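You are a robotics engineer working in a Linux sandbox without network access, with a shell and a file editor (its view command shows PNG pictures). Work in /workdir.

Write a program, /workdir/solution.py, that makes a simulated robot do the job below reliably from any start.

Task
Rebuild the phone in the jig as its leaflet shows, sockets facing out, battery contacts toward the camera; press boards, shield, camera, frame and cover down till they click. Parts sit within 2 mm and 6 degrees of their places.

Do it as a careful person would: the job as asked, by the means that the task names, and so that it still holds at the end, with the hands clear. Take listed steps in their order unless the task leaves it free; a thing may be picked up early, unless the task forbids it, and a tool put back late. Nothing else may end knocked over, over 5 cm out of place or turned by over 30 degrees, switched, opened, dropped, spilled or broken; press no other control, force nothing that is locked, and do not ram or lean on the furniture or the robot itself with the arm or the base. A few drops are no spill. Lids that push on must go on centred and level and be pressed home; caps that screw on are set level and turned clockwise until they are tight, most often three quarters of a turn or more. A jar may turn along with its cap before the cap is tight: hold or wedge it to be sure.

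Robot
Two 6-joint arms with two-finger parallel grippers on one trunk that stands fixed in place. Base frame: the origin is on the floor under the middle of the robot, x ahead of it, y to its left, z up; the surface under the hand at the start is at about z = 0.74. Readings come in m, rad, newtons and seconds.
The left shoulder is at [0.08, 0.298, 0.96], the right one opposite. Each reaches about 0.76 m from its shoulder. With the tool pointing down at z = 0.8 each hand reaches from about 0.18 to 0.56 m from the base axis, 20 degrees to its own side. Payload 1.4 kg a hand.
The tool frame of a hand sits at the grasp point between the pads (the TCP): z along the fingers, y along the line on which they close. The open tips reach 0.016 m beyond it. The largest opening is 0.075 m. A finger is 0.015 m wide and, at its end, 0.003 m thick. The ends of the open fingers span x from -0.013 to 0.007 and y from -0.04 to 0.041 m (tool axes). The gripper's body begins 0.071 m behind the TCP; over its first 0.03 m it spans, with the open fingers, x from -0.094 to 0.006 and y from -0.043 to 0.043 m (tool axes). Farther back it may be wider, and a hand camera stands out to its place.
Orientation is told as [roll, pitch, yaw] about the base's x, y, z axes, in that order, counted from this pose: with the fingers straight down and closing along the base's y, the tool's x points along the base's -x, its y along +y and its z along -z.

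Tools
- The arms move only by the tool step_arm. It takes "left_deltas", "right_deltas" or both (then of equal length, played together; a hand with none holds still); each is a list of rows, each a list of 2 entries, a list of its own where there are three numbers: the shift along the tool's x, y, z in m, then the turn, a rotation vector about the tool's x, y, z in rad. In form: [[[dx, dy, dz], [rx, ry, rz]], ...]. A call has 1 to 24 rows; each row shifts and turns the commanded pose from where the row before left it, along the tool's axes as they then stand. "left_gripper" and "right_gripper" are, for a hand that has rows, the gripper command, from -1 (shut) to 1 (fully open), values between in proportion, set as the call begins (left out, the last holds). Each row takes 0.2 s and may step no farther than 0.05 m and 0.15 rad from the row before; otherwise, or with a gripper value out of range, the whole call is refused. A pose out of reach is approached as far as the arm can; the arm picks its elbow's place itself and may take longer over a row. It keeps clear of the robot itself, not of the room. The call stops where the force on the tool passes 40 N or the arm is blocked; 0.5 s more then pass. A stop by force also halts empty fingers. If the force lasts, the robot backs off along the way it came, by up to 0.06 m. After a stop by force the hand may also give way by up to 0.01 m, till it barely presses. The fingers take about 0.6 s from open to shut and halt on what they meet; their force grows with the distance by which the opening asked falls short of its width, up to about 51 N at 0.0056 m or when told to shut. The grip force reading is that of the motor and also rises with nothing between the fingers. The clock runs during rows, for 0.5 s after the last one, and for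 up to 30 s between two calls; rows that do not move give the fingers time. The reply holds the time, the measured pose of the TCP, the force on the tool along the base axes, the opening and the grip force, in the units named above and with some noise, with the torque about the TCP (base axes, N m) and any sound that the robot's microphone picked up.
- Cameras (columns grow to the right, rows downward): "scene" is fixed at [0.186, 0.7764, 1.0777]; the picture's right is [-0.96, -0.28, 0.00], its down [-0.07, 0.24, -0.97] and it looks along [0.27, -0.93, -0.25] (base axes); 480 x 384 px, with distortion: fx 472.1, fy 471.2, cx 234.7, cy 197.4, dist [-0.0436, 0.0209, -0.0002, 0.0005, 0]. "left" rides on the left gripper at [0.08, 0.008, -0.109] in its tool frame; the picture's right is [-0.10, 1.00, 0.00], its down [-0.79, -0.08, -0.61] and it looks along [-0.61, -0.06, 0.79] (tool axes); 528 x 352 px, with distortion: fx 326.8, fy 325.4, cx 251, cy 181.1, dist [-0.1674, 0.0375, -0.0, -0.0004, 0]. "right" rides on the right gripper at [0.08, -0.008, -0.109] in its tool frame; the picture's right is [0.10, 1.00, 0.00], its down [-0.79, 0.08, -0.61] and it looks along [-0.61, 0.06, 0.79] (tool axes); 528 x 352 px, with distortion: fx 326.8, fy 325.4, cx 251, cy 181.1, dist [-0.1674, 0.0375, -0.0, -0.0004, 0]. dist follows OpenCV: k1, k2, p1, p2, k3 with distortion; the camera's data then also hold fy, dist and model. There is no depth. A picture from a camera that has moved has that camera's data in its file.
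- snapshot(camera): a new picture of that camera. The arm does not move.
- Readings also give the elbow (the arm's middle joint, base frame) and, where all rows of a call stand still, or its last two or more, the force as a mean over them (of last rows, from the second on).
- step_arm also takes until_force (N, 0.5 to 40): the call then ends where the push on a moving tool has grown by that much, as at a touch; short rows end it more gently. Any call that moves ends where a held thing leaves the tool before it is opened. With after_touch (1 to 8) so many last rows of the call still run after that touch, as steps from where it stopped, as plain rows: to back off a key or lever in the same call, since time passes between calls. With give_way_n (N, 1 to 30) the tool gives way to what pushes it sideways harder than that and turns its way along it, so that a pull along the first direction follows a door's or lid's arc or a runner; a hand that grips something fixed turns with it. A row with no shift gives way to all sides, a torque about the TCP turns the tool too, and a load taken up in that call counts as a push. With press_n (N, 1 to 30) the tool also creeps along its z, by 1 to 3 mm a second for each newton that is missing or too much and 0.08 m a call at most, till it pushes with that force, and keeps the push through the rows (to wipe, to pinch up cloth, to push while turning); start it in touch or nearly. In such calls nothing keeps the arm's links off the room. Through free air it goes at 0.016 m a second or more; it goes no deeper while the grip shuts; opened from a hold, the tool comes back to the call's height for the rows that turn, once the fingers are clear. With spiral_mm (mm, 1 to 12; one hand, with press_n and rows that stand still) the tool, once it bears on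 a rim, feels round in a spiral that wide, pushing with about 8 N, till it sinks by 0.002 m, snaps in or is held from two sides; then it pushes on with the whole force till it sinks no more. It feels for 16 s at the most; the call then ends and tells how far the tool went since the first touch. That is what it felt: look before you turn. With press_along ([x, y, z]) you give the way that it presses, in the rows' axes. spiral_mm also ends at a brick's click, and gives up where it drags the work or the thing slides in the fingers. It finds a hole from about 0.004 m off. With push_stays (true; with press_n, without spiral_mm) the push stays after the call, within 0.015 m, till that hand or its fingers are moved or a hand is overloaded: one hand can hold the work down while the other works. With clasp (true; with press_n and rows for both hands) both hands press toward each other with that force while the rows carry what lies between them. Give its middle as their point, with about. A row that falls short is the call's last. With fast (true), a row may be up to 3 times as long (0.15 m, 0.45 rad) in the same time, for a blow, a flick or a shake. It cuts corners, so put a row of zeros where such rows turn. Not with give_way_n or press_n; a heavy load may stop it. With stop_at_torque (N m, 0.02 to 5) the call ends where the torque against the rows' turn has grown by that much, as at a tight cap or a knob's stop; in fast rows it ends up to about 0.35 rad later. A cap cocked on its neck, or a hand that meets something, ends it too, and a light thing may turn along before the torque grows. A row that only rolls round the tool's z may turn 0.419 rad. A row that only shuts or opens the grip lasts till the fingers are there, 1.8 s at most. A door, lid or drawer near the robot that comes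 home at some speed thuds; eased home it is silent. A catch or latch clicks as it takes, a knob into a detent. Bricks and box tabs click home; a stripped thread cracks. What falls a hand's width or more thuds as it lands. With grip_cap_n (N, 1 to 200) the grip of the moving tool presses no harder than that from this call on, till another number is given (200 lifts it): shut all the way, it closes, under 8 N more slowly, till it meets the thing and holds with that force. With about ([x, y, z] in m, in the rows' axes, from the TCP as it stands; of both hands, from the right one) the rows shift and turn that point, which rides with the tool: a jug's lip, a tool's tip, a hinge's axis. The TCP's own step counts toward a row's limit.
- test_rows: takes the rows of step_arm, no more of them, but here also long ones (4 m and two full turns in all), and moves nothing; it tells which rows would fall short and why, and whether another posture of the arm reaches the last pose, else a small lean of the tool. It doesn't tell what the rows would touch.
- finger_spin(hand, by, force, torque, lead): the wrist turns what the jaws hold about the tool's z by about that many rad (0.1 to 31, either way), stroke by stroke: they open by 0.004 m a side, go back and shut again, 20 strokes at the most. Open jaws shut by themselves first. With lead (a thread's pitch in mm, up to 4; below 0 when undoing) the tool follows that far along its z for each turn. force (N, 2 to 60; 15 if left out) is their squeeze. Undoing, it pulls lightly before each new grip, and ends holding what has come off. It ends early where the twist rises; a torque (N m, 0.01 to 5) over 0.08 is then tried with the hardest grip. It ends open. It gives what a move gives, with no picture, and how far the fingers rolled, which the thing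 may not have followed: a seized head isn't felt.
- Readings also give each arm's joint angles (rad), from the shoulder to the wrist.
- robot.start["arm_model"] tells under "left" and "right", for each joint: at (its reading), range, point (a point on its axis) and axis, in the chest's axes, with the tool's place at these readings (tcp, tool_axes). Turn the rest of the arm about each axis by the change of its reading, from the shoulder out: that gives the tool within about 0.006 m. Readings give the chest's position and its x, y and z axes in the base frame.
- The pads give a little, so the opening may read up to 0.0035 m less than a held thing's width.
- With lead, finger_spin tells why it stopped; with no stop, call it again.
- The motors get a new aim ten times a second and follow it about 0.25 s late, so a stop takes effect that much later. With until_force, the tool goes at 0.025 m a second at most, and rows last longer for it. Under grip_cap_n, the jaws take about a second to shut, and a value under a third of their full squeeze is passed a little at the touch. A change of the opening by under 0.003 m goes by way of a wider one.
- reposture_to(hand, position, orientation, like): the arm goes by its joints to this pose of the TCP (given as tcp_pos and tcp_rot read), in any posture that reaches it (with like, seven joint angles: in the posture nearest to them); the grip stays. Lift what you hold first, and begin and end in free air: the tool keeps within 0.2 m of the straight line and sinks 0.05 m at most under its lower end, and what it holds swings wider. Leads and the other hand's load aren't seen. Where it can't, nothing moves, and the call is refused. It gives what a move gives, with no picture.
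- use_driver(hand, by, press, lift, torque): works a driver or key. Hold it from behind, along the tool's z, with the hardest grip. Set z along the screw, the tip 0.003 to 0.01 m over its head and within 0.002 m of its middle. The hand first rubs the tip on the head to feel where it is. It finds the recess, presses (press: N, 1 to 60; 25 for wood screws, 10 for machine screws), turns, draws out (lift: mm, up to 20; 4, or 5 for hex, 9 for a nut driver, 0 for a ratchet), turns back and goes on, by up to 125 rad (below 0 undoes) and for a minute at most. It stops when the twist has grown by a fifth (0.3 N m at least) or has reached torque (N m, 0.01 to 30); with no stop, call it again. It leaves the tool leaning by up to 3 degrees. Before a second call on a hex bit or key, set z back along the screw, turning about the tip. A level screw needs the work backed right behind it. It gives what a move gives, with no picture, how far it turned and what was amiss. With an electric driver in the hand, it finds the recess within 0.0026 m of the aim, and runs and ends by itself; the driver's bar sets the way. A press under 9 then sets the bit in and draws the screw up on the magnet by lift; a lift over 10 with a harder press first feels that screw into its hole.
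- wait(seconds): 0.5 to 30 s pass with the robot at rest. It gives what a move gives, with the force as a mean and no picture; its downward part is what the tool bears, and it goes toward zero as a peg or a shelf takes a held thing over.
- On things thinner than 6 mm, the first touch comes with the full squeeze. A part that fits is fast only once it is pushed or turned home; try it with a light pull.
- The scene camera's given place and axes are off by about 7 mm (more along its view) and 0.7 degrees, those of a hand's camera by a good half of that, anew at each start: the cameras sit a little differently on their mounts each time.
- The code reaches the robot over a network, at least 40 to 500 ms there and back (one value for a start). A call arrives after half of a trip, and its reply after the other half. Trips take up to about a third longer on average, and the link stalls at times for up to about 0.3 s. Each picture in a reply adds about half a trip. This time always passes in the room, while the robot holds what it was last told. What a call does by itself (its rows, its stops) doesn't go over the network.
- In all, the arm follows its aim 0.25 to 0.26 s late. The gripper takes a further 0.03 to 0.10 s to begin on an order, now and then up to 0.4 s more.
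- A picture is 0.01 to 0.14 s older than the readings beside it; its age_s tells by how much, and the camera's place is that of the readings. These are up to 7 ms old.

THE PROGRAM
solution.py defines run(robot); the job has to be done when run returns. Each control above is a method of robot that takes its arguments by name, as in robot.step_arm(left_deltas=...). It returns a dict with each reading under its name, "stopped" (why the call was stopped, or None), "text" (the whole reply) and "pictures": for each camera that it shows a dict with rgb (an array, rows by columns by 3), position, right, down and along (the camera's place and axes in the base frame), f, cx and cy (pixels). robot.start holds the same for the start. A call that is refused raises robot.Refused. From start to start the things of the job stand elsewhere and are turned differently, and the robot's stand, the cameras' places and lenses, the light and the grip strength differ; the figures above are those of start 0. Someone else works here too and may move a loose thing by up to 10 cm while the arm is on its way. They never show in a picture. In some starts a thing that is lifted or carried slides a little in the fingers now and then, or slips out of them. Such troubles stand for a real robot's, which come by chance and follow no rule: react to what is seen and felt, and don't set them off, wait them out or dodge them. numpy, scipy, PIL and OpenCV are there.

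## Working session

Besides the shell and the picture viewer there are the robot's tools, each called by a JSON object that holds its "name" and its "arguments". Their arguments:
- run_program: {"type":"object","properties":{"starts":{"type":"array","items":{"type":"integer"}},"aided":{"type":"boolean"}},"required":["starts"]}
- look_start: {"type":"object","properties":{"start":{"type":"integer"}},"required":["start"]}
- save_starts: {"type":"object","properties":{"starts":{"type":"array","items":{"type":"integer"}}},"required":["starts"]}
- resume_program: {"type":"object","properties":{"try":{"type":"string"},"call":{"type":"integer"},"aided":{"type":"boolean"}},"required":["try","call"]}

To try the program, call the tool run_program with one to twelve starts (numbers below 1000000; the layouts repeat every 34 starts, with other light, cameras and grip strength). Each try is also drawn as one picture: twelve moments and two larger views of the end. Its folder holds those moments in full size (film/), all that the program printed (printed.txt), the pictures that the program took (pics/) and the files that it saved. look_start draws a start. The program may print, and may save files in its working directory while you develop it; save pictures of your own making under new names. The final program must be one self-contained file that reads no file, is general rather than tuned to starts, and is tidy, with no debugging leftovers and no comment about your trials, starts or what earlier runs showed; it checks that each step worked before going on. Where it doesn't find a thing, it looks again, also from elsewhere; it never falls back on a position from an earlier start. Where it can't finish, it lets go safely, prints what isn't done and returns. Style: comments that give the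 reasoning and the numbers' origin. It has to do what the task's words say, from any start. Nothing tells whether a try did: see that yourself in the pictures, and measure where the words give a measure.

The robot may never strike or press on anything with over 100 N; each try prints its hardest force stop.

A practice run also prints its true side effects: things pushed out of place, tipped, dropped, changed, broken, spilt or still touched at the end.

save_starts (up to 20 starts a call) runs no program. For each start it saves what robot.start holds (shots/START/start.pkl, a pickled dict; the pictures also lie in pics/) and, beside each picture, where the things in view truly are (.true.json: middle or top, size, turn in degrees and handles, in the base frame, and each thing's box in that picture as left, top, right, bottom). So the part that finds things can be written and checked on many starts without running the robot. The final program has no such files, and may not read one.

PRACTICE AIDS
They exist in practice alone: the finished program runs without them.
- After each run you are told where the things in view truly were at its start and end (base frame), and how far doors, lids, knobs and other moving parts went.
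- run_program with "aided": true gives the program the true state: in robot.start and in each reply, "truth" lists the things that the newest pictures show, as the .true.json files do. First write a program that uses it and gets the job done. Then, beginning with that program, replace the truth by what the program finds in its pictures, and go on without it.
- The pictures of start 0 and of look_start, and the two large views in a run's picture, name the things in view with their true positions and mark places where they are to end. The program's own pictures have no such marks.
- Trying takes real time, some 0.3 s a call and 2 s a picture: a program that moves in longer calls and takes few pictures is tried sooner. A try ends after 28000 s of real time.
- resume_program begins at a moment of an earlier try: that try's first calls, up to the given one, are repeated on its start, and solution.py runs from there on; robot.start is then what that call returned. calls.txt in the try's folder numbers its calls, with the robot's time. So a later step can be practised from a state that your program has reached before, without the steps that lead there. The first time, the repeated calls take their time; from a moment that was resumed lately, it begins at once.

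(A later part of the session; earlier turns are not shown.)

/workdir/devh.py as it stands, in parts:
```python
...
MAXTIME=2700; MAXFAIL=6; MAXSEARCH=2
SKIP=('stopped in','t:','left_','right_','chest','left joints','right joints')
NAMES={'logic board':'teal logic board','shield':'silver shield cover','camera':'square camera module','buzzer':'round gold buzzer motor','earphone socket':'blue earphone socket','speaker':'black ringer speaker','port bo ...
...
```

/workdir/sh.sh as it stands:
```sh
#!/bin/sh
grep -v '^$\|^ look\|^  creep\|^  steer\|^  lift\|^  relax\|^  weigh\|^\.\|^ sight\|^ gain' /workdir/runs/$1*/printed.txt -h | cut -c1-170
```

```bash
cd /workdir; for s in 101 108 123 104 105 100 102 109 110; do echo "#### $s"; grep -v '^$' runs/060_start$s/printed.txt | sed -n '/===== shield/,/INSPECT/p' | sed -n '/^hover/,/INSPECT/p' | grep -v '^ look\|^ gain\|weigh\|^\.look' | cut -c1-210 | head -14; done
```

```text
#### 101
hover[93]  edge [0.7 0.7 4.8 0.6 0.2 0.3] F [-1.6  1.9  1. ] tips [-0.  -2.1  0.5] 19.7
  steer[99] (0.7 0.7 4.8|-1.9 -1.6 1.0) (0.3 0.3 3.2|0.5 1.2 0.2) (0.1 0.2 2.7|-2.6 -2.9 0.9) (0.3 0.4 2.6|0.1 0.7 1.1) (0.2 0.3 2.3|1.0 -0.1 0.5) (0.2 -0.3 1.0|-1.4 -3.5 2.4)
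rubbed[99]  edge [ 0.2 -0.   1.3  1.   0.7  0.3] F [-3.5  1.5  2.4] tips [-0.1 -2.1  0.5] 19.7
   [100] t=169.2  ['heard: snap']
.push[100] [0 0] 1.5 edge [ 0.2  0.1 -0.4  1.   0.7  0.3] F [-2.8  1.1  3.5] tips [-0.1 -2.1  0.5] 19.7
   [101] t=171.3  ['heard: pop']
  relax[102] F3.5 (2.0 -1.2 2.9|1.3) (1.9 -1.3 3.1|-0.1)
  lift[105] F-1.2 (4.3 -3.0 10.8|-0.8) (8.3 -6.8 33.4|-3.5)
INSPECT[109] shield [-0.1  0.2  1.1  0.7 -0.7  4.7] sd [0.2 0.2 0.2 0.5 0.5 0.7] True 1
#### 108
hover[79]  edge [-0.9 -0.1  4.4  0.1 -0.5 -0.3] F [-3.8  1.6  0.8] tips [-0.  -2.1  0.2] 19.8
   [83] t=106.3  ['heard: snap']
  steer[83] (-0.9 -0.1 4.4|-1.5 -3.8 0.8) (-0.4 0.6 2.7|-2.6 -5.7 -0.2) (-0.4 1.0 3.0|1.9 1.3 0.7) (0.1 0.6 2.6|-1.2 0.9 1.0) (0.1 0.4 0.6|2.9 5.6 1.7)
rubbed[83]  edge [ 0.1  0.4  0.6  0.2 -0.5  0. ] F [ 5.5 -3.   1.7] tips [-0.  -2.1  0.2] 19.8
   [84] t=107.6  ['heard: pop']
  relax[84] F1.7 (0.2 -0.5 1.5|-0.3)
  lift[88] F0.2 (0.9 -1.2 2.1|-1.4) (2.4 -2.5 7.5|-0.7) (4.7 -3.5 29.7|-1.8)
INSPECT[92] shield [-0.3  0.   1.   0.4 -0.1  3.4] sd [0.2 0.2 0.2 0.5 0.6 0.5] True 1
#### 123
hover[99]  edge [-0.  -0.5  1.9 -0.5  0.3  0. ] F [ 2.8 -1.4 -0.9] tips [-0.1 -0.8  0.4] 19.6
  steer[101] (-0.0 -0.5 1.9|1.2 2.9 -0.9) (-0.0 -0.6 1.7|-0.6 0.1 0.0)
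  steer[107] (-0.0 -0.5 2.0|-0.6 0.1 0.0) (-0.6 0.3 2.2|0.3 1.0 -0.2) (-0.4 0.3 2.2|0.0 1.1 -0.8) (-0.2 0.2 2.2|1.3 0.2 0.4) (-0.1 -0.5 1.8|1.1 1.5 -0.7) (-0.2 -0.5 1.4|-0.4 -0.9 1.0)
rubbed[107]  edge [-0.2 -0.5  1.8 -0.2  0.3  0.4] F [-0.9  0.5  1. ] tips [-0.1 -0.9  0.4] 19.6
   [108] t=135.1  ['heard: snap']
.push[108] [0 0] 1.5 edge [-0.1 -0.9  0.2 -0.2  0.2  0.5] F [ 2.3 -1.2  0.6] tips [-0.1 -0.9  0.4] 19.6
   [109] t=136.3  ['heard: pop, pop']
  lift[113] F1.9 (-0.0 -0.1 1.9|-0.4) (0.3 -0.3 2.7|-1.1) (1.0 -0.8 10.0|-1.1) (-0.1 -0.2 26.0|-3.2)
INSPECT[117] shield [-0.5  0.4  0.9  0.6  0.1 -0.2] sd [0.2 0.2 0.1 0.4 0.5 0.7] True 2
#### 104
hover[121]  edge [-0.1 -0.   2.8 -0.1  0.1 -0.3] F [-3.4  2.2  0.8] tips [-0.1 -1.   0.4] 19.6
  steer[125] (-0.1 -0.0 2.8|-2.0 -3.5 0.8) (0.1 0.1 2.6|-3.0 -5.6 -0.3) (0.1 0.1 2.3|-2.0 -1.9 -0.0) (0.6 0.1 0.9|0.0 1.1 0.3)
rubbed[125]  edge [ 0.5  0.3  0.8  0.1 -0.1 -0. ] F [ 1.1 -0.1  0.3] tips [-0.1 -1.   0.5] 19.6
   [126] t=156.1  ['heard: snap']
.push[126] [0 0] 1.5 edge [ 0.5 -0.  -0.4 -0.  -0.1 -0. ] F [-0.7  1.2  0.7] tips [-0.1 -1.   0.5] 19.6
  lift[132] F1.6 (0.1 -0.4 0.6|1.0) (-0.2 -0.6 0.8|-0.7) (-0.1 -1.8 4.7|-1.7) (4.2 -4.2 19.6|-0.3) (1.5 -2.4 31.9|-1.8)
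INSPECT[136] shield [-0.  -0.1  0.2  0.3  0.1 -1.2] sd [0.1 0.3 0.3 0.6 0.9 0.7] True 0
#### 105
hover[97]  edge [ 0.6 -0.2  3.2 -0.3  0.1 -0.2] F [-0.6  0.9  0.5] tips [-0.2 -2.1  0.9] 20.0
UNWIND[100] [-8.5  7.1  0.8] tau [-0.76  1.37  2.64  2.1   0.44 -0.33] -> [-1.5  1.1  1.2] moved [-3.7 14.3 -1.1]
  steer[103] (0.6 -0.2 3.2|-0.9 -0.6 0.5) (1.1 -0.3 3.0|-0.6 0.2 0.3) (0.5 -0.2 2.6|-7.4 -8.2 0.8) (-13.7 -4.0 1.5|-1.2 -1.5 1.2) (-12.9 -6.0 1.4|-0.2 0.0 1.5) (-9.4 -4.4 0.6|-3.3 -3.1 2.5)
the shield does not go in
RECOVER[103] 20.0
   TRUTH[103] shield xy [-10.   -4.6] yaw 3.0 tilt 2 [0.771, 0.774] chassis [0.573, -0.052, 0.767] -90.0
  relax[104] F2.5 (3.1 -3.6 4.0|0.1)
  lift[107] F2.5 (3.1 -3.6 4.0|0.1) (6.8 -8.1 7.6|-2.0) (9.3 -10.1 18.2|-2.3) (10.8 -11.5 35.8|-2.0)
.ck 107 t=129.1 real=228
  creep[112] (2.0 2.2 22.8) (3.6 1.0 10.3) (1.2 -1.1 0.9) rot [-0.4 -0.5 -0.3]
  creep[116] (1.7 -0.9 7.4) (-0.3 -1.9 -0.7) (-0.7 -2.0 -1.7) (0.0 -0.4 -0.7) rot [-0.6 -0.1 -0.2]
hover[117]  edge [-0.1 -0.8  3.8 -0.7 -0.3 -0.5] F [-3.4  2.8  0.5] tips [-0.3 -2.3  0.9] 20.0
  steer[123] (-0.1 -0.8 3.8|-2.9 -3.3 0.5) (1.2 1.4 6.0|-1.1 -2.1 0.8) (0.8 1.8 6.1|-0.6 -1.7 1.8) (0.1 0.7 3.3|-3.4 -4.7 1.1) (0.1 0.6 3.6|-0.5 0.3 0.2) (-0.0 0.6 3.3|-0.1 -0.1 0.9)
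   [124] t=142.6  ['heard: snap']
#### 100
hover[71]  edge [-0.  -0.6  2.3 -0.3  1.   0.5] F [-8.8  4.3  0.5] tips [-0.2 -0.4  0.3] 20.0
UNWIND[73] [-9.9  3.9  0.9] tau [-0.22  1.38  2.76  2.44  0.09 -0.21] -> [ 3.  -1.2  0.7] moved [-13.8   5.7   1.1]
  steer[74] (-0.0 -0.6 2.3|-4.6 -8.7 0.5) (-0.2 -1.3 0.4|-4.2 -9.8 0.9) (-6.0 -14.7 1.0|1.3 3.0 0.7)
the shield does not go in
RECOVER[74] 20.0
   TRUTH[74] shield xy [ -5.  -13.6] yaw 1.0 tilt 5 [0.771, 0.776] chassis [0.573, 0.098, 0.767] -90.0
  lift[77] F0.7 (-11.5 4.1 1.4|-2.5) (-10.3 3.7 8.3|-0.8) (-13.1 4.8 25.2|-2.0)
.ck 77 t=113.9 real=184
  creep[83] (3.7 8.2 21.7) (0.1 2.5 7.4) (-0.7 1.4 2.8) (-1.0 0.3 -0.1) rot [ 0.1 -0.2  0.1]
  creep[94] (-0.7 1.0 6.1) (-1.3 -0.3 1.4) (-1.5 -0.9 -0.7) (-1.4 -0.7 -2.0) (-0.2 0.9 -2.7) (-0.1 0.7 -2.9) (-0.2 0.8 -2.7) (-0.2 0.8 -2.5) (-0.3 0.1 -3.0) (-0.3 -0.0 -2.7) (-0.3 -0.3 -2.4) rot [-0.6  0.   0.1
  creep[97] (0.2 -0.7 -2.8) (0.1 -1.0 -2.5) (0.1 -1.0 -0.7) rot [-0.4  0.1 -0.1]
hover[98]  edge [ 0.3 -0.8  3.  -0.5  0.1 -0. ] F [ 7.6 -2.7 -1.4] tips [-0.2 -0.5  0.3] 20.0
  steer[104] (0.3 -0.8 3.0|2.9 7.5 -1.4) (0.7 -0.9 2.9|2.5 5.9 -0.4) (0.7 -0.9 2.7|0.6 -0.3 -0.8) (0.3 -0.2 3.4|2.0 5.7 -0.2) (0.3 -0.3 3.1|0.7 2.1 0.2) (0.3 -0.1 2.9|-1.6 -2.4 0.7)
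  steer[110] (-0.2 -0.5 3.1|-1.6 -2.4 0.7) (-0.2 -0.6 3.1|-1.1 -3.3 0.7) (-0.4 -0.2 3.4|0.9 3.6 -0.6) (-0.2 -0.3 2.9|-0.8 -2.2 -0.1) (-0.2 -0.3 2.9|-0.3 -2.5 0.7) (-0.2 0.1 2.9|-3.1 -7.8 0.6)
#### 102
hover[78]  edge [-0.3 -0.8  2.9  0.   0.8  0.3] F [-2.7  2.3  0.1] tips [-0.3 -0.4  0.2] 19.8
  steer[84] (-0.3 -0.8 2.9|-2.3 -2.7 0.1) (-0.2 -0.5 3.1|-3.1 -6.7 0.4) (0.2 -0.3 3.0|-2.6 -3.6 0.3) (0.2 -0.3 3.0|-0.9 -2.4 -0.0) (0.2 -0.3 2.7|-0.6 -2.6 1.0) (0.5 -0.3 2.5|-1.2 -2.6 0.2)
   [86] t=106.9  ['heard: snap']
  steer[86] (0.3 0.1 3.0|-1.2 -2.6 0.2) (0.5 0.5 2.1|0.2 1.5 1.2) (0.4 0.2 1.1|0.9 0.8 1.0)
rubbed[86]  edge [0.4 0.2 1.1 0.6 0.8 0.4] F [ 0.8 -0.9  1. ] tips [-0.3 -0.4  0.2] 19.8
  relax[87] F1.0 (0.1 0.1 0.1|0.4)
  lift[91] F1.5 (1.3 -0.4 2.1|-0.9) (3.6 -1.6 8.8|-1.8) (4.9 -2.1 28.4|-1.3)
INSPECT[95] shield [-0.  -0.2  0.1 -0.1 -0.1  2.4] sd [0.2 0.2 0.3 0.6 0.7 0.6] True 0
#### 109
hover[90]  edge [-0.6 -0.2  2.5 -0.3  0.3  0.2] F [-1.5  0.8  0. ] tips [-0.2 -0.5  0.8] 19.8
  steer[93] (-0.6 -0.2 2.5|-0.8 -1.5 -0.0) (-0.6 -0.2 2.3|-1.9 -1.8 0.5) (-0.2 -0.1 0.8|-3.4 -3.8 0.8)
rubbed[93]  edge [-0.2  0.   1.1 -0.1  0.3  0.2] F [-3.8  3.4  0.8] tips [-0.2 -0.5  0.8] 19.8
   [94] t=110.2  ['heard: snap']
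.push[94] [0 0] 1.5 edge [ 0.3  0.1  0.  -0.2  0.3  0.2] F [-3.   4.2  2.5] tips [-0.2 -0.5  0.8] 19.8
  relax[95] F2.5 (0.9 -0.4 0.9|0.4)
  lift[99] F0.0 (0.7 -0.7 1.7|-2.7) (3.6 -2.7 11.5|-1.4) (3.1 -2.7 28.8|-2.2)
INSPECT[103] shield [-0.1 -0.2  0.1 -0.3  0.1  1.7] sd [0.2 0.3 0.3 0.6 0.7 0.7] True 0
#### 110
hover[104]  edge [ 0.7  0.4  2.6 -0.1 -0.3 -0.6] F [ 1.1 -0.4  0.6] tips [-0.2  0.8  1.4] 19.5
  steer[110] (0.7 0.4 2.6|0.3 1.1 0.6) (0.1 -0.2 1.7|2.2 3.0 1.2) (0.3 -0.9 1.6|-2.4 -2.8 0.0) (0.4 -0.8 1.6|-2.2 -2.5 1.4) (0.7 -0.7 1.3|0.1 -0.4 0.1) (0.5 -0.8 0.7|-2.4 -3.8 2.3)
  steer[116] (0.5 -0.2 1.1|-2.5 -3.8 2.3) (0.6 -0.1 1.1|-4.0 -4.1 1.1) (0.9 0.3 1.3|-3.0 -2.6 0.5) (0.9 0.6 1.2|-0.5 -1.9 1.6) (0.9 0.7 1.1|0.3 0.4 2.4) (0.6 0.7 0.7|-0.6 -1.6 2.1)
rubbed[116]  edge [ 0.7  0.8  0.8  1.8 -0.4 -0. ] F [-1.6  0.7  2.1] tips [-0.2  0.6  1.4] 19.5
   [117] t=135.9  ['heard: snap']
.push[117] [0 0] 1.5 edge [ 0.2  0.4 -0.2  1.6 -0.1  0. ] F [-3.3  2.4  2.9] tips [-0.2  0.6  1.4] 19.5
  relax[118] F2.9 (0.9 -0.3 1.3|-1.3)
  lift[122] F0.8 (3.0 -2.5 3.3|-2.5) (4.1 -3.4 9.5|-0.5) (4.0 -3.2 28.1|-1.9)
INSPECT[126] shield [ 0.1  0.1  0.   1.2 -0.   0.5] sd [0.2 0.3 0.3 0.6 0.8 0.9] True 0
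```

```bash
cd /workdir; sed -n 98,103p runs/060_start101/calls.txt | cut -c1-260; sed -n 82,86p runs/060_start108/calls.txt | cut -c1-260; sed -n 107,111p runs/060_start123/calls.txt | cut -c1-260
```

```text
98 166.7 s step_arm
99 167.1 s snapshot
100 169.2 s step_arm
101 171.3 s step_arm
102 172.8 s step_arm
103 174.1 s step_arm
82 105.4 s step_arm
83 106.3 s step_arm
84 107.6 s step_arm
85 108.7 s step_arm
86 109.7 s step_arm
107 132.9 s snapshot
108 135.1 s step_arm
109 136.3 s step_arm
110 137.2 s step_arm
111 138.2 s step_arm
```

```bash
cd /workdir; for s in 100 102 110; do echo "#### $s"; ./sh.sh 060_start$s | grep -v '^  File\|^    \|^Traceback' | sed -n '/===== buzzer/,$p' | cut -c1-150; done
```

```text
#### 100
===== buzzer
pick[126] buzzer left 0 40
picked[143] tip [ 0.  -0.3  1. ] rot [ 0.2 -0.3 -0.1] 9.9
hover[158]  edge [ 0.8 -0.7  1.8 -0.2  0.2  0. ] F [-5.1  1.5  1.5] tips [-0.1  0.4  1.1] 9.9
rubbed[219]  edge [0.2 0.5 0.5 0.1 0.9 0.2] F [-4.3  2.8  6.3] tips [-0.2  0.3  1.3] 9.9
INSPECT[231] buzzer [-0.2 -0.2 -0.2  0.   0.2  0. ] sd [1.  1.  0.7 4.  4.  3. ] False 0
   TRUTH[231] buzzer xy [-119.2   85.3] yaw -16.0 tilt 90 [0.74, 0.751] chassis [0.573, 0.098, 0.767] -90.0
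the buzzer is not in its place
RECOVER[231] 74.89999999999999
   TRUTH[231] buzzer xy [-119.2   85.3] yaw -16.0 tilt 90 [0.74, 0.751] chassis [0.573, 0.098, 0.767] -90.0
SEARCH[231]
FOUND[267] [608.6  90.2 767.6   0.    0.1 -88.4]
   TRUTH[267] buzzer xy [-119.2   85.3] yaw -16.0 tilt 90 [0.74, 0.751] chassis [0.573, 0.098, 0.767] -90.0
SEARCH[267]
FOUND[291] [690.5 212.  740.2   0.4  -1.4 -88. ]
   TRUTH[291] buzzer xy [-119.2   85.3] yaw -16.0 tilt 90 [0.74, 0.751] chassis [0.573, 0.098, 0.767] -90.0
pick[291] buzzer left 0 50
the buzzer is not where it was
RECOVER[296] 74.89999999999999
   TRUTH[296] buzzer xy [-119.2   85.3] yaw -16.0 tilt 90 [0.74, 0.751] chassis [0.573, 0.098, 0.767] -90.0
SEARCH[296]
RuntimeError: too many searches
POPPED 0 missing ['buzzer', 'camera', 'earphone socket', 'port board', 'speaker', 'frame', 'battery', 'cover']
END calls 296 real 869
#### 102
===== buzzer
pick[95] buzzer left 0 30
picked[111] tip [-0.  -0.3  0.8] rot [-0.2 -0.  -0.2] 9.5
hover[120]  edge [ 0.5 -0.4  5.   0.2  0.6  0.1] F [-1.2  0.7  0.9] tips [-0.1 -0.2  0.8] 9.5
rubbed[131]  edge [-0.2 -0.3  0.8  1.3  0.9  0.4] F [-1.7  0.9  2.5] tips [-0.1 -0.2  0.8] 9.5
INSPECT[144] buzzer [-0.  -0.3 -0.1 -0.1 -0.   0.1] sd [1.  1.  0.7 4.  4.  3. ] False 0
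   TRUTH[144] buzzer xy [4.9 7.3] yaw 0.0 tilt 3 [0.769, 0.774] chassis [0.523, 0.048, 0.767] -90.0
the buzzer is not in its place
RECOVER[144] 74.89999999999999
   TRUTH[144] buzzer xy [4.9 7.3] yaw 0.0 tilt 3 [0.769, 0.774] chassis [0.523, 0.048, 0.767] -90.0
SEARCH[144]
FOUND[146] [588.4  18.6 768.2   2.8  -1.5 -90.4]
   TRUTH[146] buzzer xy [4.9 7.3] yaw 0.0 tilt 3 [0.769, 0.774] chassis [0.523, 0.048, 0.767] -90.0
pick[146] buzzer left 0 30
picked[168] tip [-0.1  0.8  1.4] rot [-6.3 -0.9  0.4] 9.5
hover[180]  edge [ 0.2  0.7  4.2 -0.2  0.3  0. ] F [-1.6  0.4 -1.1] tips [-0.1  1.1  1.3] 9.5
rubbed[183]  edge [0.1 0.8 0.2 0.1 0.3 0. ] F [-5.7  4.4  0. ] tips [-0.1  1.2  1.3] 9.5
INSPECT[191] buzzer [ 0.1 -0.1  0.2  0.2 -6.7  0. ] sd [0.2 0.2 0.1 0.6 0.7 0.8] False 0
   TRUTH[191] buzzer xy [-0.1 -0.7] yaw 4.0 tilt 8 [0.767, 0.773] chassis [0.523, 0.048, 0.767] -90.0
The buzzer lies 0.2 mm and 6.7 degrees off its place.
===== camera
pick[191] camera left 0 25
picked[224] tip [-0.  -0.7  2.1] rot [ 0.  -0.2  0.3] 11.0
hover[236]  edge [0.6 0.6 5.1 0.7 0.3 0.3] F [-1.9  0.8  0.4] tips [-0.1 -0.7  2.2] 11.0
   [245] t=274.2  ['heard: snap']
rubbed[245]  edge [-0.   0.1  0.1  1.5  0.4  0.4] F [-3.9  1.3  0.5] tips [-0.2 -0.7  2.2] 11.0
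INSPECT[253] camera [ 0.   0.2  0.2  2.2 -1.   0.5] sd [0.2 0.3 0.3 1.  1.2 1.2] True 0
   TRUTH[253] camera xy [-0.  -0.1] yaw 0.0 tilt 0 [0.767, 0.775] chassis [0.523, 0.048, 0.767] -90.0
   TRUTH[253] buzzer xy [-0.1 -0.7] yaw 4.0 tilt 7 [0.767, 0.773] chassis [0.523, 0.048, 0.767] -90.0
The camera has clicked in 0.3 mm and 2.5 degrees off its place.
===== earphone socket
pick[253] earphone socket left 0 30
picked[268] tip [-0.1  0.   2.2] rot [-0.2 -0.1  0.2] 8.0
TAMP[268]
   TRUTH[268] buzzer xy [-0.1 -0.7] yaw 4.0 tilt 7 [0.767, 0.773] chassis [0.523, 0.048, 0.767] -90.0
hover[279]  edge [ 0.  -0.4  0.9 -0.2  0.2  0.4] F [ 4.8 -3.1  0.1] tips [-0.2 -0.1  2.1] 8.0
TAMPED[288]
INSPECT[292] buzzer [-0.1 -0.6 -0.1  0.7 -0.1  0. ] sd [0.2 0.2 0.1 0.8 0.9 2. ] False 0
   TRUTH[292] buzzer xy [-0.1 -0.7] yaw 2.0 tilt 0 [0.767, 0.772] chassis [0.523, 0.048, 0.767] -90.0
The buzzer lies 0.6 mm and 0.7 degrees off its place.
hover[307]  edge [-0.6 -0.9  1.9  0.   0.4 -0.2] F [ 4.9 -2.8  0.3] tips [-0.2 -0.   2.1] 8.0
rubbed[334]  edge [-0.   0.   0.2  0.8 -0.3  0.1] F [-1.9  1.2  1.4] tips [-0.2  0.   2.2] 8.0
INSPECT[343] earphone socket [-0.1  0.3  0.  -0.1 -0.2 -0.1] sd [0.2 0.2 0.1 0.7 0.9 1. ] False 0
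   TRUTH[343] earphone socket xy [-0.5  0.5] yaw 0.0 tilt 0 [0.767, 0.772] chassis [0.523, 0.048, 0.767] -90.0
   TRUTH[343] buzzer xy [-0.1  0.3] yaw 0.0 tilt 0 [0.767, 0.772] chassis [0.523, 0.048, 0.767] -90.0
The earphone socket lies 0.3 mm and 0.3 degrees off its place.
===== port board
pick[343] port board left 0 20
picked[366] tip [-0.1 -1.3  1.3] rot [-0.1 -0.2 -0.3] 8.0
hover[374]  edge [-0.3 -0.5  5.1 -0.5  0.4  0.3] F [ 1.4 -0.2  1.6] tips [ 0.4 -1.2  1.3] 8.0
   [382] t=414.4  ['heard: snap']
rubbed[382]  edge [ 0.1 -0.4  0.7 -0.6  0.5  0.3] F [-0.9  0.8  2. ] tips [ 0.4 -1.3  1.2] 8.0
INSPECT[391] port board [ 0.  -0.1  0.2 -2.6  0.6  0. ] sd [0.2 0.2 0.4 1.  0.8 0.5] True 0
   TRUTH[391] port board xy [ 0.4 -0.1] yaw 0.0 tilt 0 [0.767, 0.772] chassis [0.523, 0.048, 0.767] -90.0
   TRUTH[391] buzzer xy [-0.1  0.3] yaw 0.0 tilt 0 [0.767, 0.772] chassis [0.523, 0.048, 0.767] -90.0
The port board has clicked in 0.2 mm and 2.7 degrees off its place.
===== speaker
pick[391] speaker left 0 20
picked[407] tip [-0.   0.2  2. ] rot [ 0.8 -0.3 -0. ] 16.0
hover[415]  edge [ 0.1 -0.1  4.4 -0.6  0.5  0.6] F [-0.8  1.2  0.9] tips [-0.1  0.1  2.1] 16.0
rubbed[423]  edge [-0.1 -0.2  0.3 -0.5  0.7  0.5] F [0.  0.2 0.5] tips [-0.1  0.   2.1] 16.0
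INSPECT[432] speaker [ 0.4  0.1 -0.  -0.2  0.1  0.1] sd [0.2 0.2 0.1 0.8 0.8 1. ] False 0
   TRUTH[432] speaker xy [-0.1  1. ] yaw 0.0 tilt 0 [0.767, 0.772] chassis [0.523, 0.048, 0.767] -90.0
   TRUTH[432] buzzer xy [-0.1  0.3] yaw 0.0 tilt 0 [0.767, 0.772] chassis [0.523, 0.048, 0.767] -90.0
The speaker lies 0.4 mm and 0.2 degrees off its place.
===== frame
pick[432] frame right 0 30
picked[451] tip [-0.   1.1 -0.2] rot [-0.3  0.1 -1.1] 58.1
hover[461]  edge [ 0.8  4.2  6.9 -6.  -0.2 -0.1] F [2.9 2.9 1.7] tips [ -0.2 -26.7  -0.4] 58.1
UNWIND[471] [7.8 7.  0.9] tau [ 0.27 -2.23 -3.09 -2.59  0.02  0.28] -> [-4.9 -6.5 -0.1] moved [18.1 16.8  3.3]
   [472] t=516.9  ['heard: pop']
the frame does not go on
RECOVER[473] 58.1
   TRUTH[473] frame xy [-14.1  17.1] yaw -1.0 tilt 3 [0.771, 0.786] chassis [0.523, 0.048, 0.767] -90.0
   [480] t=524.9  ["right hand out of reach, approached as far as the arm can: row 3 (row 3: the arm can't take that pose from thi"]
hover[483]  edge [ 0.6  2.7 12.1 -5.4  0.2  0.4] F [-2.5 -0.8  1.7] tips [ -0.2 -26.8  -0.4] 58.1
SETDOWN[483]
   [484] t=528.9  ["right hand out of reach, approached as far as the arm can: row 2 (row 2: the arm can't take that pose from thi"]
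   [486] t=533.4  ['heard: pop']
pick[511] frame right 0 35
   [516] t=571.3 stopped in row 11 (right hand): the arm was blocked (hand on something outside); the commanded pose is now the measured one ['stops s
stopped in row 11 (right hand): the arm was blocked (hand on something outside); the commanded pose is now the measured one
RECOVER[516] 67.3
   TRUTH[516] frame xy [149.9  26.1] yaw -32.0 tilt 0 [0.751, 0.759] chassis [0.523, 0.048, 0.767] -90.0
   [517] t=572.1  ['stops so far: 1']
   [518] t=572.9  ['stops so far: 1']
   [519] t=574.0  ['stops so far: 1']
pick[519] frame right 0 35
   [520] t=576.6  ['stops so far: 1']
   [522] t=578.5  ['stops so far: 1']
   [523] t=579.9  ['stops so far: 1']
   [524] t=580.7  ['stops so far: 1']
   [525] t=581.5  ['stops so far: 1']
   [526] t=582.4  ['stops so far: 1']
   [527] t=583.2  ['stops so far: 1']
   [528] t=584.0  ['stops so far: 1']
   [530] t=585.3  ['stops so far: 1']
   [531] t=586.3  ['stops so far: 1']
   [533] t=588.0  ['stops so far: 1']
   [535] t=589.2  ['stops so far: 1']
   [536] t=590.0  ['stops so far: 1']
   [537] t=590.8  ['stops so far: 1']
   [538] t=591.8  ['stops so far: 1']
picked[538] tip [-0.1 -1.3 -1.1] rot [-0.7  0.5  0.6] 58.1
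   [539] t=593.7  ['stops so far: 1']
   [541] t=595.6  ['stops so far: 1']
   [542] t=596.4  ['stops so far: 1']
   [543] t=597.2  ['stops so far: 1']
   [544] t=598.0  ['stops so far: 1']
   [545] t=598.8  ['stops so far: 1']
   [546] t=599.6  ['stops so far: 1']
   [548] t=601.0  ['stops so far: 1']
   [549] t=601.8  ['stops so far: 1']
   [550] t=602.6  ['stops so far: 1']
   [551] t=603.4  ['stops so far: 1']
   [552] t=604.3  ['stops so far: 1']
hover[553]  edge [-0.2  4.   4.7 -6.1  0.1 -0.1] F [-1.2 -1.2  1.4] tips [ -0.2 -29.2  -1.3] 58.1
   [554] t=605.7  ['stops so far: 1']
   [555] t=606.6  ['stops so far: 1']
   [556] t=607.5  ['stops so far: 1']
   [557] t=608.3  ['stops so far: 1']
   [558] t=609.1  ['stops so far: 1']
   [559] t=609.9  ['stops so far: 1']
   [561] t=611.3  ['stops so far: 1']
   [562] t=612.1  ['stops so far: 1']
   [563] t=613.0  ['stops so far: 1']
   [564] t=613.8  ['stops so far: 1']
   [565] t=614.6  ['stops so far: 1']
   [566] t=615.4  ['stops so far: 1']
   [568] t=617.2  ['stops so far: 1']
   [569] t=618.0  ['stops so far: 1']
   [570] t=618.9  ['stops so far: 1']
   [571] t=619.7  ['stops so far: 1']
   [572] t=620.5  ['stops so far: 1']
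   [573] t=621.3  ['stops so far: 1']
   [574] t=622.1  ['stops so far: 1']
   [575] t=622.9  ['stops so far: 1']
   [577] t=624.5  ['stops so far: 1']
   [578] t=625.7  ['stops so far: 1']
   [579] t=626.5  ['stops so far: 1']
   [580] t=627.3  ['stops so far: 1']
   [581] t=628.1  ['stops so far: 1']
   [582] t=629.0  ['stops so far: 1']
   [583] t=629.9  ['stops so far: 1']
   [585] t=631.4  ['stops so far: 1']
   [586] t=632.2  ['stops so far: 1']
   [587] t=633.0  ['stops so far: 1']
   [588] t=633.8  ['stops so far: 1']
   [589] t=634.6  ['stops so far: 1']
   [590] t=635.4  ['stops so far: 1']
   [591] t=636.2  ['stops so far: 1']
hooked[592]  edge [ 0.4 -0.9 -0.1 -1.1 -0.  -0.2] F [1.3 2.  2.8] tips [ -0.1 -29.6  -1.2] 58.1
   [593] t=638.2  ['heard: snap', 'stops so far: 1']
   [594] t=640.0  ['stops so far: 1']
   [595] t=641.2  ['stops so far: 1']
   [596] t=642.1  ['stops so far: 1']
   [597] t=642.9  ['stops so far: 1']
   [598] t=643.9  ['stops so far: 1']
   [599] t=645.4  ['stops so far: 1']
   [601] t=648.4  ['stops so far: 1']
INSPECT[602] frame [-0.1 -0.  -0.  -0.1 -0.1 -0. ] sd [0.2 0.2 0.1 0.1 0.1 0.2] True 2
   TRUTH[602] frame xy [-0.1  0.1] yaw 0.0 tilt 0 [0.766, 0.774] chassis [0.523, 0.048, 0.767] -90.0
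   TRUTH[602] buzzer xy [-0.1 -0.7] yaw 1.0 tilt 4 [0.768, 0.773] chassis [0.523, 0.048, 0.767] -90.0
The frame has clicked in 0.0 mm and 0.1 degrees off its place.
   [603] t=654.8  ['stops so far: 1']
   [605] t=657.8  ['stops so far: 1']
   [607] t=660.1  ['stops so far: 1']
   [609] t=663.5  ['stops so far: 1']
INSPECT[610] camera [-0.1 -0.3 -0.5 -0.5  0.2  0.1] sd [0.5 0.8 0.4 2.1 2.8 3. ] True 2
   TRUTH[610] camera xy [16.  26.9] yaw 96.0 tilt 90 [0.748, 0.76] chassis [0.523, 0.048, 0.767] -90.0
   TRUTH[610] buzzer xy [-0.1 -0.7] yaw 1.0 tilt 4 [0.768, 0.773] chassis [0.523, 0.048, 0.767] -90.0
The camera has popped out.
===== camera
SEARCH[610]
   [611] t=668.0  ['stops so far: 1']
   [612] t=672.4  ['stops so far: 1']
   [614] t=683.9  ['stops so far: 1']
   [616] t=697.5  ['stops so far: 1']
   [618] t=707.7  ['stops so far: 1']
   [620] t=717.2  ['stops so far: 1']
   [622] t=728.2  ['stops so far: 1']
   [623] t=732.0  ['stops so far: 1']
   [625] t=742.4  ['stops so far: 1']
   [626] t=746.3  ['stops so far: 1']
   [628] t=756.9  ['stops so far: 1']
   [630] t=765.9  ['stops so far: 1']
   [631] t=770.1  ['stops so far: 1']
   [633] t=780.2  ['stops so far: 1']
   [634] t=784.2  ['stops so far: 1']
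   [636] t=794.1  ['stops so far: 1']
   [637] t=798.2  ['stops so far: 1']
   [639] t=807.4  ['stops so far: 1']
   [640] t=810.9  ['stops so far: 1']
   [642] t=818.7  ['stops so far: 1']
FOUND[643] [578.2  39.5 766.5  -0.3   0.7 -90.2]
   TRUTH[643] camera xy [16.  26.9] yaw 96.0 tilt 90 [0.748, 0.76] chassis [0.523, 0.048, 0.767] -90.0
SEARCH[643]
RuntimeError: too many searches
POPPED 1 missing ['camera', 'battery', 'cover']
END calls 643 real 1160
#### 110
===== buzzer
pick[126] buzzer right 0 30
picked[157] tip [0.  0.  1.4] rot [-0.4 -0.1 -0. ] 9.7
hover[178]  edge [ 0.4 -0.1  2.9 -0.4  0.2 -0.1] F [ 1.8  1.9 -0.6] tips [-0.1  0.1  1.4] 9.6
rubbed[198]  edge [0.  0.1 0.5 0.2 0.1 0.2] F [2.3 1.  3.2] tips [-0.2 -0.   1.4] 9.6
INSPECT[207] buzzer [-0.4  0.1  0.1  5.   4.6 -0. ] sd [0.2 0.2 0.2 0.7 0.7 0.8] False 0
   TRUTH[207] buzzer xy [-0.1  0.3] yaw -3.0 tilt 7 [0.767, 0.773] chassis [0.523, -0.052, 0.767] -90.0
The buzzer lies 0.4 mm and 6.8 degrees off its place.
===== camera
pick[207] camera right 0 35
picked[227] tip [ 0.1 -0.9  2.9] rot [-0.6 -0.4  0.7] 10.9
hover[242]  edge [0.5 0.2 2.8 0.2 0.1 0.6] F [-2.6 -1.6 -0.1] tips [ 0.1 -0.9  3. ] 10.9
rubbed[251]  edge [-0.   0.4  0.6  0.8  0.7  0.1] F [-6.  -2.8  1.9] tips [ 0.1 -1.   3.1] 10.9
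   [252] t=272.1  ['heard: snap']
INSPECT[261] camera [ 0.1  0.4  0.1  2.1 -0.9 -0.1] sd [0.2 0.3 0.3 1.2 1.3 1.4] True 0
   TRUTH[261] camera xy [-0.  -0.1] yaw 0.0 tilt 0 [0.767, 0.775] chassis [0.523, -0.052, 0.767] -90.0
   TRUTH[261] buzzer xy [-0.1  0.3] yaw -1.0 tilt 8 [0.767, 0.773] chassis [0.523, -0.052, 0.767] -90.0
The camera has clicked in 0.4 mm and 2.3 degrees off its place.
===== earphone socket
pick[261] earphone socket right 0 45
picked[289] tip [-0.1 -0.2  1.7] rot [0.2 0.1 0.2] 7.6
TAMP[289]
   TRUTH[289] buzzer xy [-0.1  0.3] yaw -1.0 tilt 8 [0.767, 0.773] chassis [0.523, -0.052, 0.767] -90.0
hover[300]  edge [-0.   0.8  2.6 -0.4  0.6  0.2] F [0.3 0.8 1.3] tips [-0.1 -0.1  1.7] 7.6
TAMPED[312]
INSPECT[316] buzzer [ 0.2 -0.5 -0.1  0.5  0.3  0. ] sd [0.2 0.2 0.1 0.8 0.9 2. ] False 0
   TRUTH[316] buzzer xy [-0.1  0.3] yaw -1.0 tilt 0 [0.767, 0.772] chassis [0.523, -0.052, 0.767] -90.0
The buzzer lies 0.5 mm and 0.6 degrees off its place.
hover[328]  edge [-0.8 -0.4  2.1  0.1  0.1 -0.1] F [-3.9 -2.6  0.8] tips [-0.1 -0.3  1.7] 7.6
rubbed[338]  edge [  0.4   0.2   2.3 -10.2  -0.4  -0.1] F [-2.  -1.4  2.4] tips [-0.1 -0.3 -0.3] 7.6
INSPECT[347] earphone socket [-0.2  0.2  0.1 -0.1  0.2 -0.4] sd [0.2 0.2 0.1 0.8 0.9 1.2] False 0
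   TRUTH[347] earphone socket xy [-0.4  0.5] yaw 0.0 tilt 0 [0.767, 0.772] chassis [0.523, -0.052, 0.767] -90.0
   TRUTH[347] buzzer xy [-0.1  0.3] yaw 0.0 tilt 0 [0.767, 0.772] chassis [0.523, -0.052, 0.767] -90.0
The earphone socket lies 0.3 mm and 0.5 degrees off its place.
===== port board
pick[347] port board left 0 25
picked[362] tip [-0.  -0.9  1.7] rot [-1.  -0.5  1.2] 7.9
hover[378]  edge [-0.4 -1.   2.4  0.   0.4 -0.2] F [-3.6  2.4 -0.1] tips [ 0.5 -0.8  1.8] 7.9
   [389] t=414.9  ['heard: snap']
rubbed[389]  edge [-0.2 -0.1 -0.2  0.3  0.2  0.2] F [-5.5  5.2  1.5] tips [ 0.4 -0.8  1.8] 7.9
INSPECT[398] port board [0.1 0.6 0.  2.1 0.6 1.2] sd [0.2 0.3 0.3 0.8 0.8 0.7] True 0
   TRUTH[398] port board xy [ 0.5 -0.1] yaw 1.0 tilt 0 [0.767, 0.772] chassis [0.523, -0.052, 0.767] -90.0
   TRUTH[398] buzzer xy [-0.1  0.3] yaw 0.0 tilt 0 [0.767, 0.772] chassis [0.523, -0.052, 0.767] -90.0
The port board has clicked in 0.6 mm and 2.5 degrees off its place.
===== speaker
pick[398] speaker right 0 20
picked[414] tip [-0.1  0.9  2.5] rot [ 0.6 -0.3  0.1] 16.1
hover[425]  edge [ 0.   0.6  2.7  0.3  0.5 -0.3] F [0.  0.6 1.1] tips [-0.1  0.8  2.6] 16.1
rubbed[454]  edge [ 0.4 -0.6  0.1  0.   0.2 -0. ] F [-0.3 -2.   3.2] tips [-0.1  0.9  2.6] 16.1
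INSPECT[463] speaker [ 0.2 -0.4 -0.   0.2  0.2  0.4] sd [0.2 0.2 0.1 0.8 0.9 1.2] False 0
   TRUTH[463] speaker xy [ 1. -1.] yaw 0.0 tilt 0 [0.767, 0.772] chassis [0.523, -0.052, 0.767] -90.0
   TRUTH[463] buzzer xy [-0.1 -0.7] yaw 0.0 tilt 0 [0.767, 0.772] chassis [0.523, -0.052, 0.767] -90.0
The speaker lies 0.4 mm and 0.5 degrees off its place.
===== frame
pick[463] frame right 0 20
picked[485] tip [-0.  -1.3 -0.5] rot [ 0.4  0.4 -0. ] 58.0
hover[499]  edge [-0.5  3.7  5.2 -6.2 -0.4 -0.1] F [-2.2 -1.1  0.7] tips [ -0.1 -29.4  -0.2] 58.0
   [539] t=554.6  ['heard: pop']
   [541] t=556.2  ['heard: snap']
hooked[541]  edge [-0.3 -1.1 -4.7 -3.3 -0.2  0.1] F [-2.7 -2.4  0.9] tips [ -0.1 -29.5  -0.2] 58.2
INSPECT[550] frame [ 0.   0.  -0.1 -0.4 -0.1  0.1] sd [0.2 0.2 0.1 0.1 0.2 0.2] True 1
   TRUTH[550] frame xy [-0.1  0.1] yaw 0.0 tilt 0 [0.766, 0.774] chassis [0.523, -0.052, 0.767] -90.0
   TRUTH[550] buzzer xy [-0.1 -0.7] yaw 0.0 tilt 0 [0.767, 0.772] chassis [0.523, -0.052, 0.767] -90.0
The frame has clicked in 0.0 mm and 0.3 degrees off its place.
INSPECT[554] camera [ 0.1  0.3 -0.2  0.9 -0.2  0.2] sd [0.4 0.5 0.4 2.3 2.8 3. ] True 1
   TRUTH[554] camera xy [-0.  -0.1] yaw 0.0 tilt 0 [0.767, 0.775] chassis [0.523, -0.052, 0.767] -90.0
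   TRUTH[554] buzzer xy [-0.1 -0.7] yaw 0.0 tilt 0 [0.767, 0.772] chassis [0.523, -0.052, 0.767] -90.0
The camera has popped out.
===== camera
SEARCH[554]
FOUND[586] [558.4 -54.7 766.9   0.5  -0.8 -93.8]
   TRUTH[586] camera xy [-0.  -0.1] yaw 0.0 tilt 0 [0.767, 0.775] chassis [0.523, -0.052, 0.767] -90.0
SEARCH[586]
FOUND[618] [558.4 -54.7 766.9   0.5  -0.8 -93.8]
   TRUTH[618] camera xy [-0.  -0.1] yaw 0.0 tilt 0 [0.767, 0.775] chassis [0.523, -0.052, 0.767] -90.0
prog.Trouble: the camera does not get into its place
POPPED 0 missing ['camera', 'battery', 'cover']
END calls 618 real 1280
```

```bash
cd /workdir; sed -i "s/SKIP=('stopped in',/SKIP=('stopped in','stops so far',/" devh.py; sed -i 's/\^ gain/^ gain\\|stops so far: [0-9]*.\\]$/' sh.sh; for s in 100 102 104 105 109 110; do echo "#### $s"; grep -v '^$' runs/060_start$s/printed.txt | sed -n '/===== buzzer/,/INSPECT/p' | sed -n '/^hover/,/INSPECT/p' | grep -v '^ look\|^ gain\|weigh\|^\.look' | cut -c1-200 | tail -8; done
```

```text
#### 100
  steer[205] (0.1 0.3 0.6|-3.1 -5.7 5.1) (-0.1 0.4 0.9|-0.2 -0.4 5.1) (0.2 0.5 0.5|-2.7 -6.3 5.5) (-0.3 0.5 0.4|-1.5 -4.5 5.7) (0.3 0.6 0.6|1.9 0.7 7.4) (0.2 0.7 0.2|-3.3 -7.8 7.6)
  steer[211] (0.2 0.5 0.5|-3.3 -7.8 7.6) (-0.0 0.4 0.8|-0.8 -3.0 4.3) (-0.2 0.2 0.4|-3.7 -8.9 6.2) (-0.2 0.3 1.0|1.6 1.5 6.7) (-0.1 0.1 1.0|0.1 0.8 4.9) (-0.1 -0.1 0.8|-1.0 -1.6 5.1)
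  steer[213] (0.0 0.4 0.6|-1.0 -1.6 5.1) (0.1 0.3 0.3|-0.1 -1.5 5.3)
  steer[219] (0.1 0.5 0.5|-0.1 -1.5 5.3) (-0.0 0.5 0.6|0.2 0.3 6.6) (-0.0 0.5 0.8|0.8 0.2 6.0) (-0.0 0.7 0.7|-2.0 -4.0 5.5) (0.0 0.6 0.8|-0.9 -1.2 4.9) (0.7 0.1 0.3|-2.9 -4.2 6.3)
rubbed[219]  edge [0.2 0.5 0.5 0.1 0.9 0.2] F [-4.3  2.8  6.3] tips [-0.2  0.3  1.3] 9.9
  relax[220] F6.3 (13.6 -6.2 10.4|0.4)
  lift[223] F-0.6 (3.7 -0.8 11.2|-1.7) (5.2 -1.9 31.9|-2.5)
INSPECT[231] buzzer [-0.2 -0.2 -0.2  0.   0.2  0. ] sd [1.  1.  0.7 4.  4.  3. ] False 0
#### 102
hover[120]  edge [ 0.5 -0.4  5.   0.2  0.6  0.1] F [-1.2  0.7  0.9] tips [-0.1 -0.2  0.8] 9.5
  steer[126] (0.5 -0.4 5.0|-0.7 -1.2 0.9) (0.6 -0.2 3.8|-3.5 -5.4 -0.4) (0.4 -0.5 3.1|-2.7 -3.9 0.3) (0.4 -0.6 1.4|-2.1 -4.6 0.9) (0.1 -0.4 1.3|-2.8 -4.7 0.4) (0.1 -0.4 1.1|-2.6 -4.0 0.9)
  steer[131] (0.4 -0.7 1.4|-2.6 -4.0 0.9) (0.6 -0.3 0.9|0.8 2.7 3.8) (0.6 -0.4 0.7|0.2 1.4 3.7) (0.4 -0.2 0.6|1.0 0.2 3.9) (0.2 -0.3 0.5|-0.9 -1.7 2.5)
rubbed[131]  edge [-0.2 -0.3  0.8  1.3  0.9  0.4] F [-1.7  0.9  2.5] tips [-0.1 -0.2  0.8] 9.5
  relax[132] F2.5 (5.7 -3.1 4.1|-0.1)
  lift[136] F0.0 (1.6 -0.4 4.7|-1.4) (3.4 -1.1 13.6|-1.9) (4.7 -2.2 33.1|-2.0)
INSPECT[144] buzzer [-0.  -0.3 -0.1 -0.1 -0.   0.1] sd [1.  1.  0.7 4.  4.  3. ] False 0
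#### 104
  steer[199] (-0.1 -0.2 5.0|-2.8 -3.8 -0.2) (0.5 0.4 5.0|-0.7 -1.4 0.2) (1.2 1.3 5.4|0.6 1.2 1.1) (0.5 1.3 2.9|-0.1 -0.7 -0.5) (0.0 0.0 3.3|1.0 2.6 -0.3) (-0.0 -0.1 2.8|0.2 -1.3 0.0)
  steer[205] (-0.2 0.0 2.9|0.2 -1.3 0.0) (-0.2 0.0 3.0|-1.7 -2.0 1.2) (0.1 -0.1 2.4|-3.1 -5.7 1.2) (0.1 -0.1 2.6|-0.5 -0.3 1.6) (0.3 0.6 2.9|-0.6 -2.6 0.5) (1.0 1.4 2.9|-0.6 0.3 2.6)
  steer[211] (1.0 1.9 3.3|-0.6 0.3 2.6) (0.7 1.8 2.2|-4.1 -6.5 0.8) (0.2 1.9 2.1|2.0 4.8 1.4) (0.3 1.7 1.9|0.1 2.0 2.4) (-0.1 1.5 1.2|-3.9 -8.4 1.5) (-0.3 0.6 1.3|-0.0 0.4 -0.0)
  steer[213] (-0.1 0.4 1.1|-0.0 0.4 -0.0) (-0.1 0.1 0.8|-0.1 1.3 1.2)
rubbed[213]  edge [-0.2  0.3  0.8 -0.8  0.5 -0.1] F [1.3 0.  1.2] tips [-0.2 -1.   0.7] 9.5
  relax[214] F1.2 (0.5 -0.2 0.8|0.1)
  lift[219] F2.0 (0.7 -0.1 1.0|-0.7) (1.1 0.2 6.3|-2.2) (2.5 -0.7 13.0|-1.8) (3.9 -1.5 34.5|-0.8)
INSPECT[223] buzzer [-0.1  0.3  0.1 -0.6  0.6  0. ] sd [0.2 0.3 0.1 0.8 0.9 2. ] False 0
#### 105
hover[182]  edge [ 0.6  0.4  1.4 -0.7 -0.4 -0.2] F [2.6 2.  1.1] tips [-0.  -0.5  1.6] 9.6
  steer[186] (0.6 0.4 1.4|-1.9 2.7 1.1) (0.4 -0.0 0.9|-0.2 -0.3 0.9) (0.4 0.1 0.8|-0.5 -0.1 0.0) (0.5 0.1 0.3|2.1 -5.1 2.0)
  steer[191] (0.6 0.3 1.1|2.1 -5.1 2.0) (0.5 0.3 1.1|-0.0 -1.3 2.0) (0.4 0.3 0.8|1.0 -4.8 1.2) (-0.0 0.6 1.0|1.5 -1.0 1.3) (0.2 0.9 0.3|0.4 1.6 1.8)
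rubbed[191]  edge [-0.1  1.  -0.1 -1.9 -0.5 -0.4] F [ 1.6 -0.3  1.8] tips [-0.1 -0.5  1.6] 9.6
  relax[193] F1.8 (0.8 0.6 0.3|1.1) (4.6 2.4 3.4|-1.9)
  lift[197] F0.2 (1.4 0.9 5.4|-2.4) (5.7 2.7 19.0|-1.4) (5.9 3.2 36.3|-1.4)
INSPECT[201] buzzer [-2.2  4.1  1.2 -0.5  0.2  1.3] sd [0.2 0.3 0.2 0.8 0.8 1. ] False 0
#### 109
hover[159]  edge [ 0.1  1.   1.2 -0.1  0.5  0. ] F [3.2 2.4 0.1] tips [ 0.2 -1.4  0.5] 9.9
  steer[161] (0.1 1.0 1.2|-2.4 3.2 0.1) (-0.0 0.8 0.9|-2.4 5.0 0.1)
  steer[164] (0.0 0.8 0.8|-2.4 5.0 0.1) (-0.3 0.6 1.0|-2.9 4.7 -1.6) (-0.5 0.5 0.6|-0.9 1.2 -0.5)
rubbed[164]  edge [-0.1  0.8  0.8 -0.6  0.5  0.1] F [ 1.2  0.9 -0.5] tips [ 0.1 -1.4  0.6] 9.9
  lift[168] F0.0 (-0.2 0.0 4.4|-1.4) (1.3 1.1 12.3|-1.6) (1.0 1.4 31.8|-2.6)
INSPECT[172] buzzer [-0.   0.1  0.1  6.9  0.2  0. ] sd [0.2 0.2 0.2 0.6 0.7 0.8] False 0
#### 110
  steer[184] (0.4 -0.1 2.9|-2.0 1.6 -0.6) (0.1 -0.4 2.8|-0.7 1.2 -0.4) (-0.2 -0.5 2.6|0.3 -0.3 -0.4) (-0.2 -0.5 2.4|2.1 -1.8 0.2) (-0.3 -0.4 2.4|1.8 -2.2 0.9) (-0.5 -0.1 2.4|2.4 -2.0 0.5)
  steer[190] (-0.5 -0.0 2.9|2.4 -2.0 0.5) (-1.3 0.7 3.2|2.2 -3.6 2.4) (-1.3 1.3 1.5|-1.0 2.1 2.3) (-1.2 1.1 1.3|-0.7 0.3 1.1) (-1.3 1.0 1.1|2.1 -2.9 0.4) (-1.3 1.1 1.3|-0.2 -0.2 1.1)
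  steer[192] (-1.4 1.3 1.4|-0.2 -0.2 1.1) (-0.3 0.4 1.2|3.0 -2.7 -0.1)
  steer[198] (-0.4 0.2 1.3|3.0 -2.7 -0.1) (-0.7 -0.0 1.1|2.4 -2.6 0.9) (-0.3 0.1 0.8|2.1 -1.6 1.2) (-0.6 -0.0 0.8|0.5 0.5 -0.1) (-0.1 0.3 0.6|-1.3 2.1 2.7) (-0.1 0.1 0.3|-1.2 2.2 3.2)
rubbed[198]  edge [0.  0.1 0.5 0.2 0.1 0.2] F [2.3 1.  3.2] tips [-0.2 -0.   1.4] 9.6
  relax[199] F3.2 (3.2 0.6 3.0|-0.9)
  lift[203] F0.3 (3.0 1.2 5.5|-2.4) (7.0 3.5 17.0|-1.7) (7.0 3.5 35.4|-2.8)
INSPECT[207] buzzer [-0.4  0.1  0.1  5.   4.6 -0. ] sd [0.2 0.2 0.2 0.7 0.7 0.8] False 0
```

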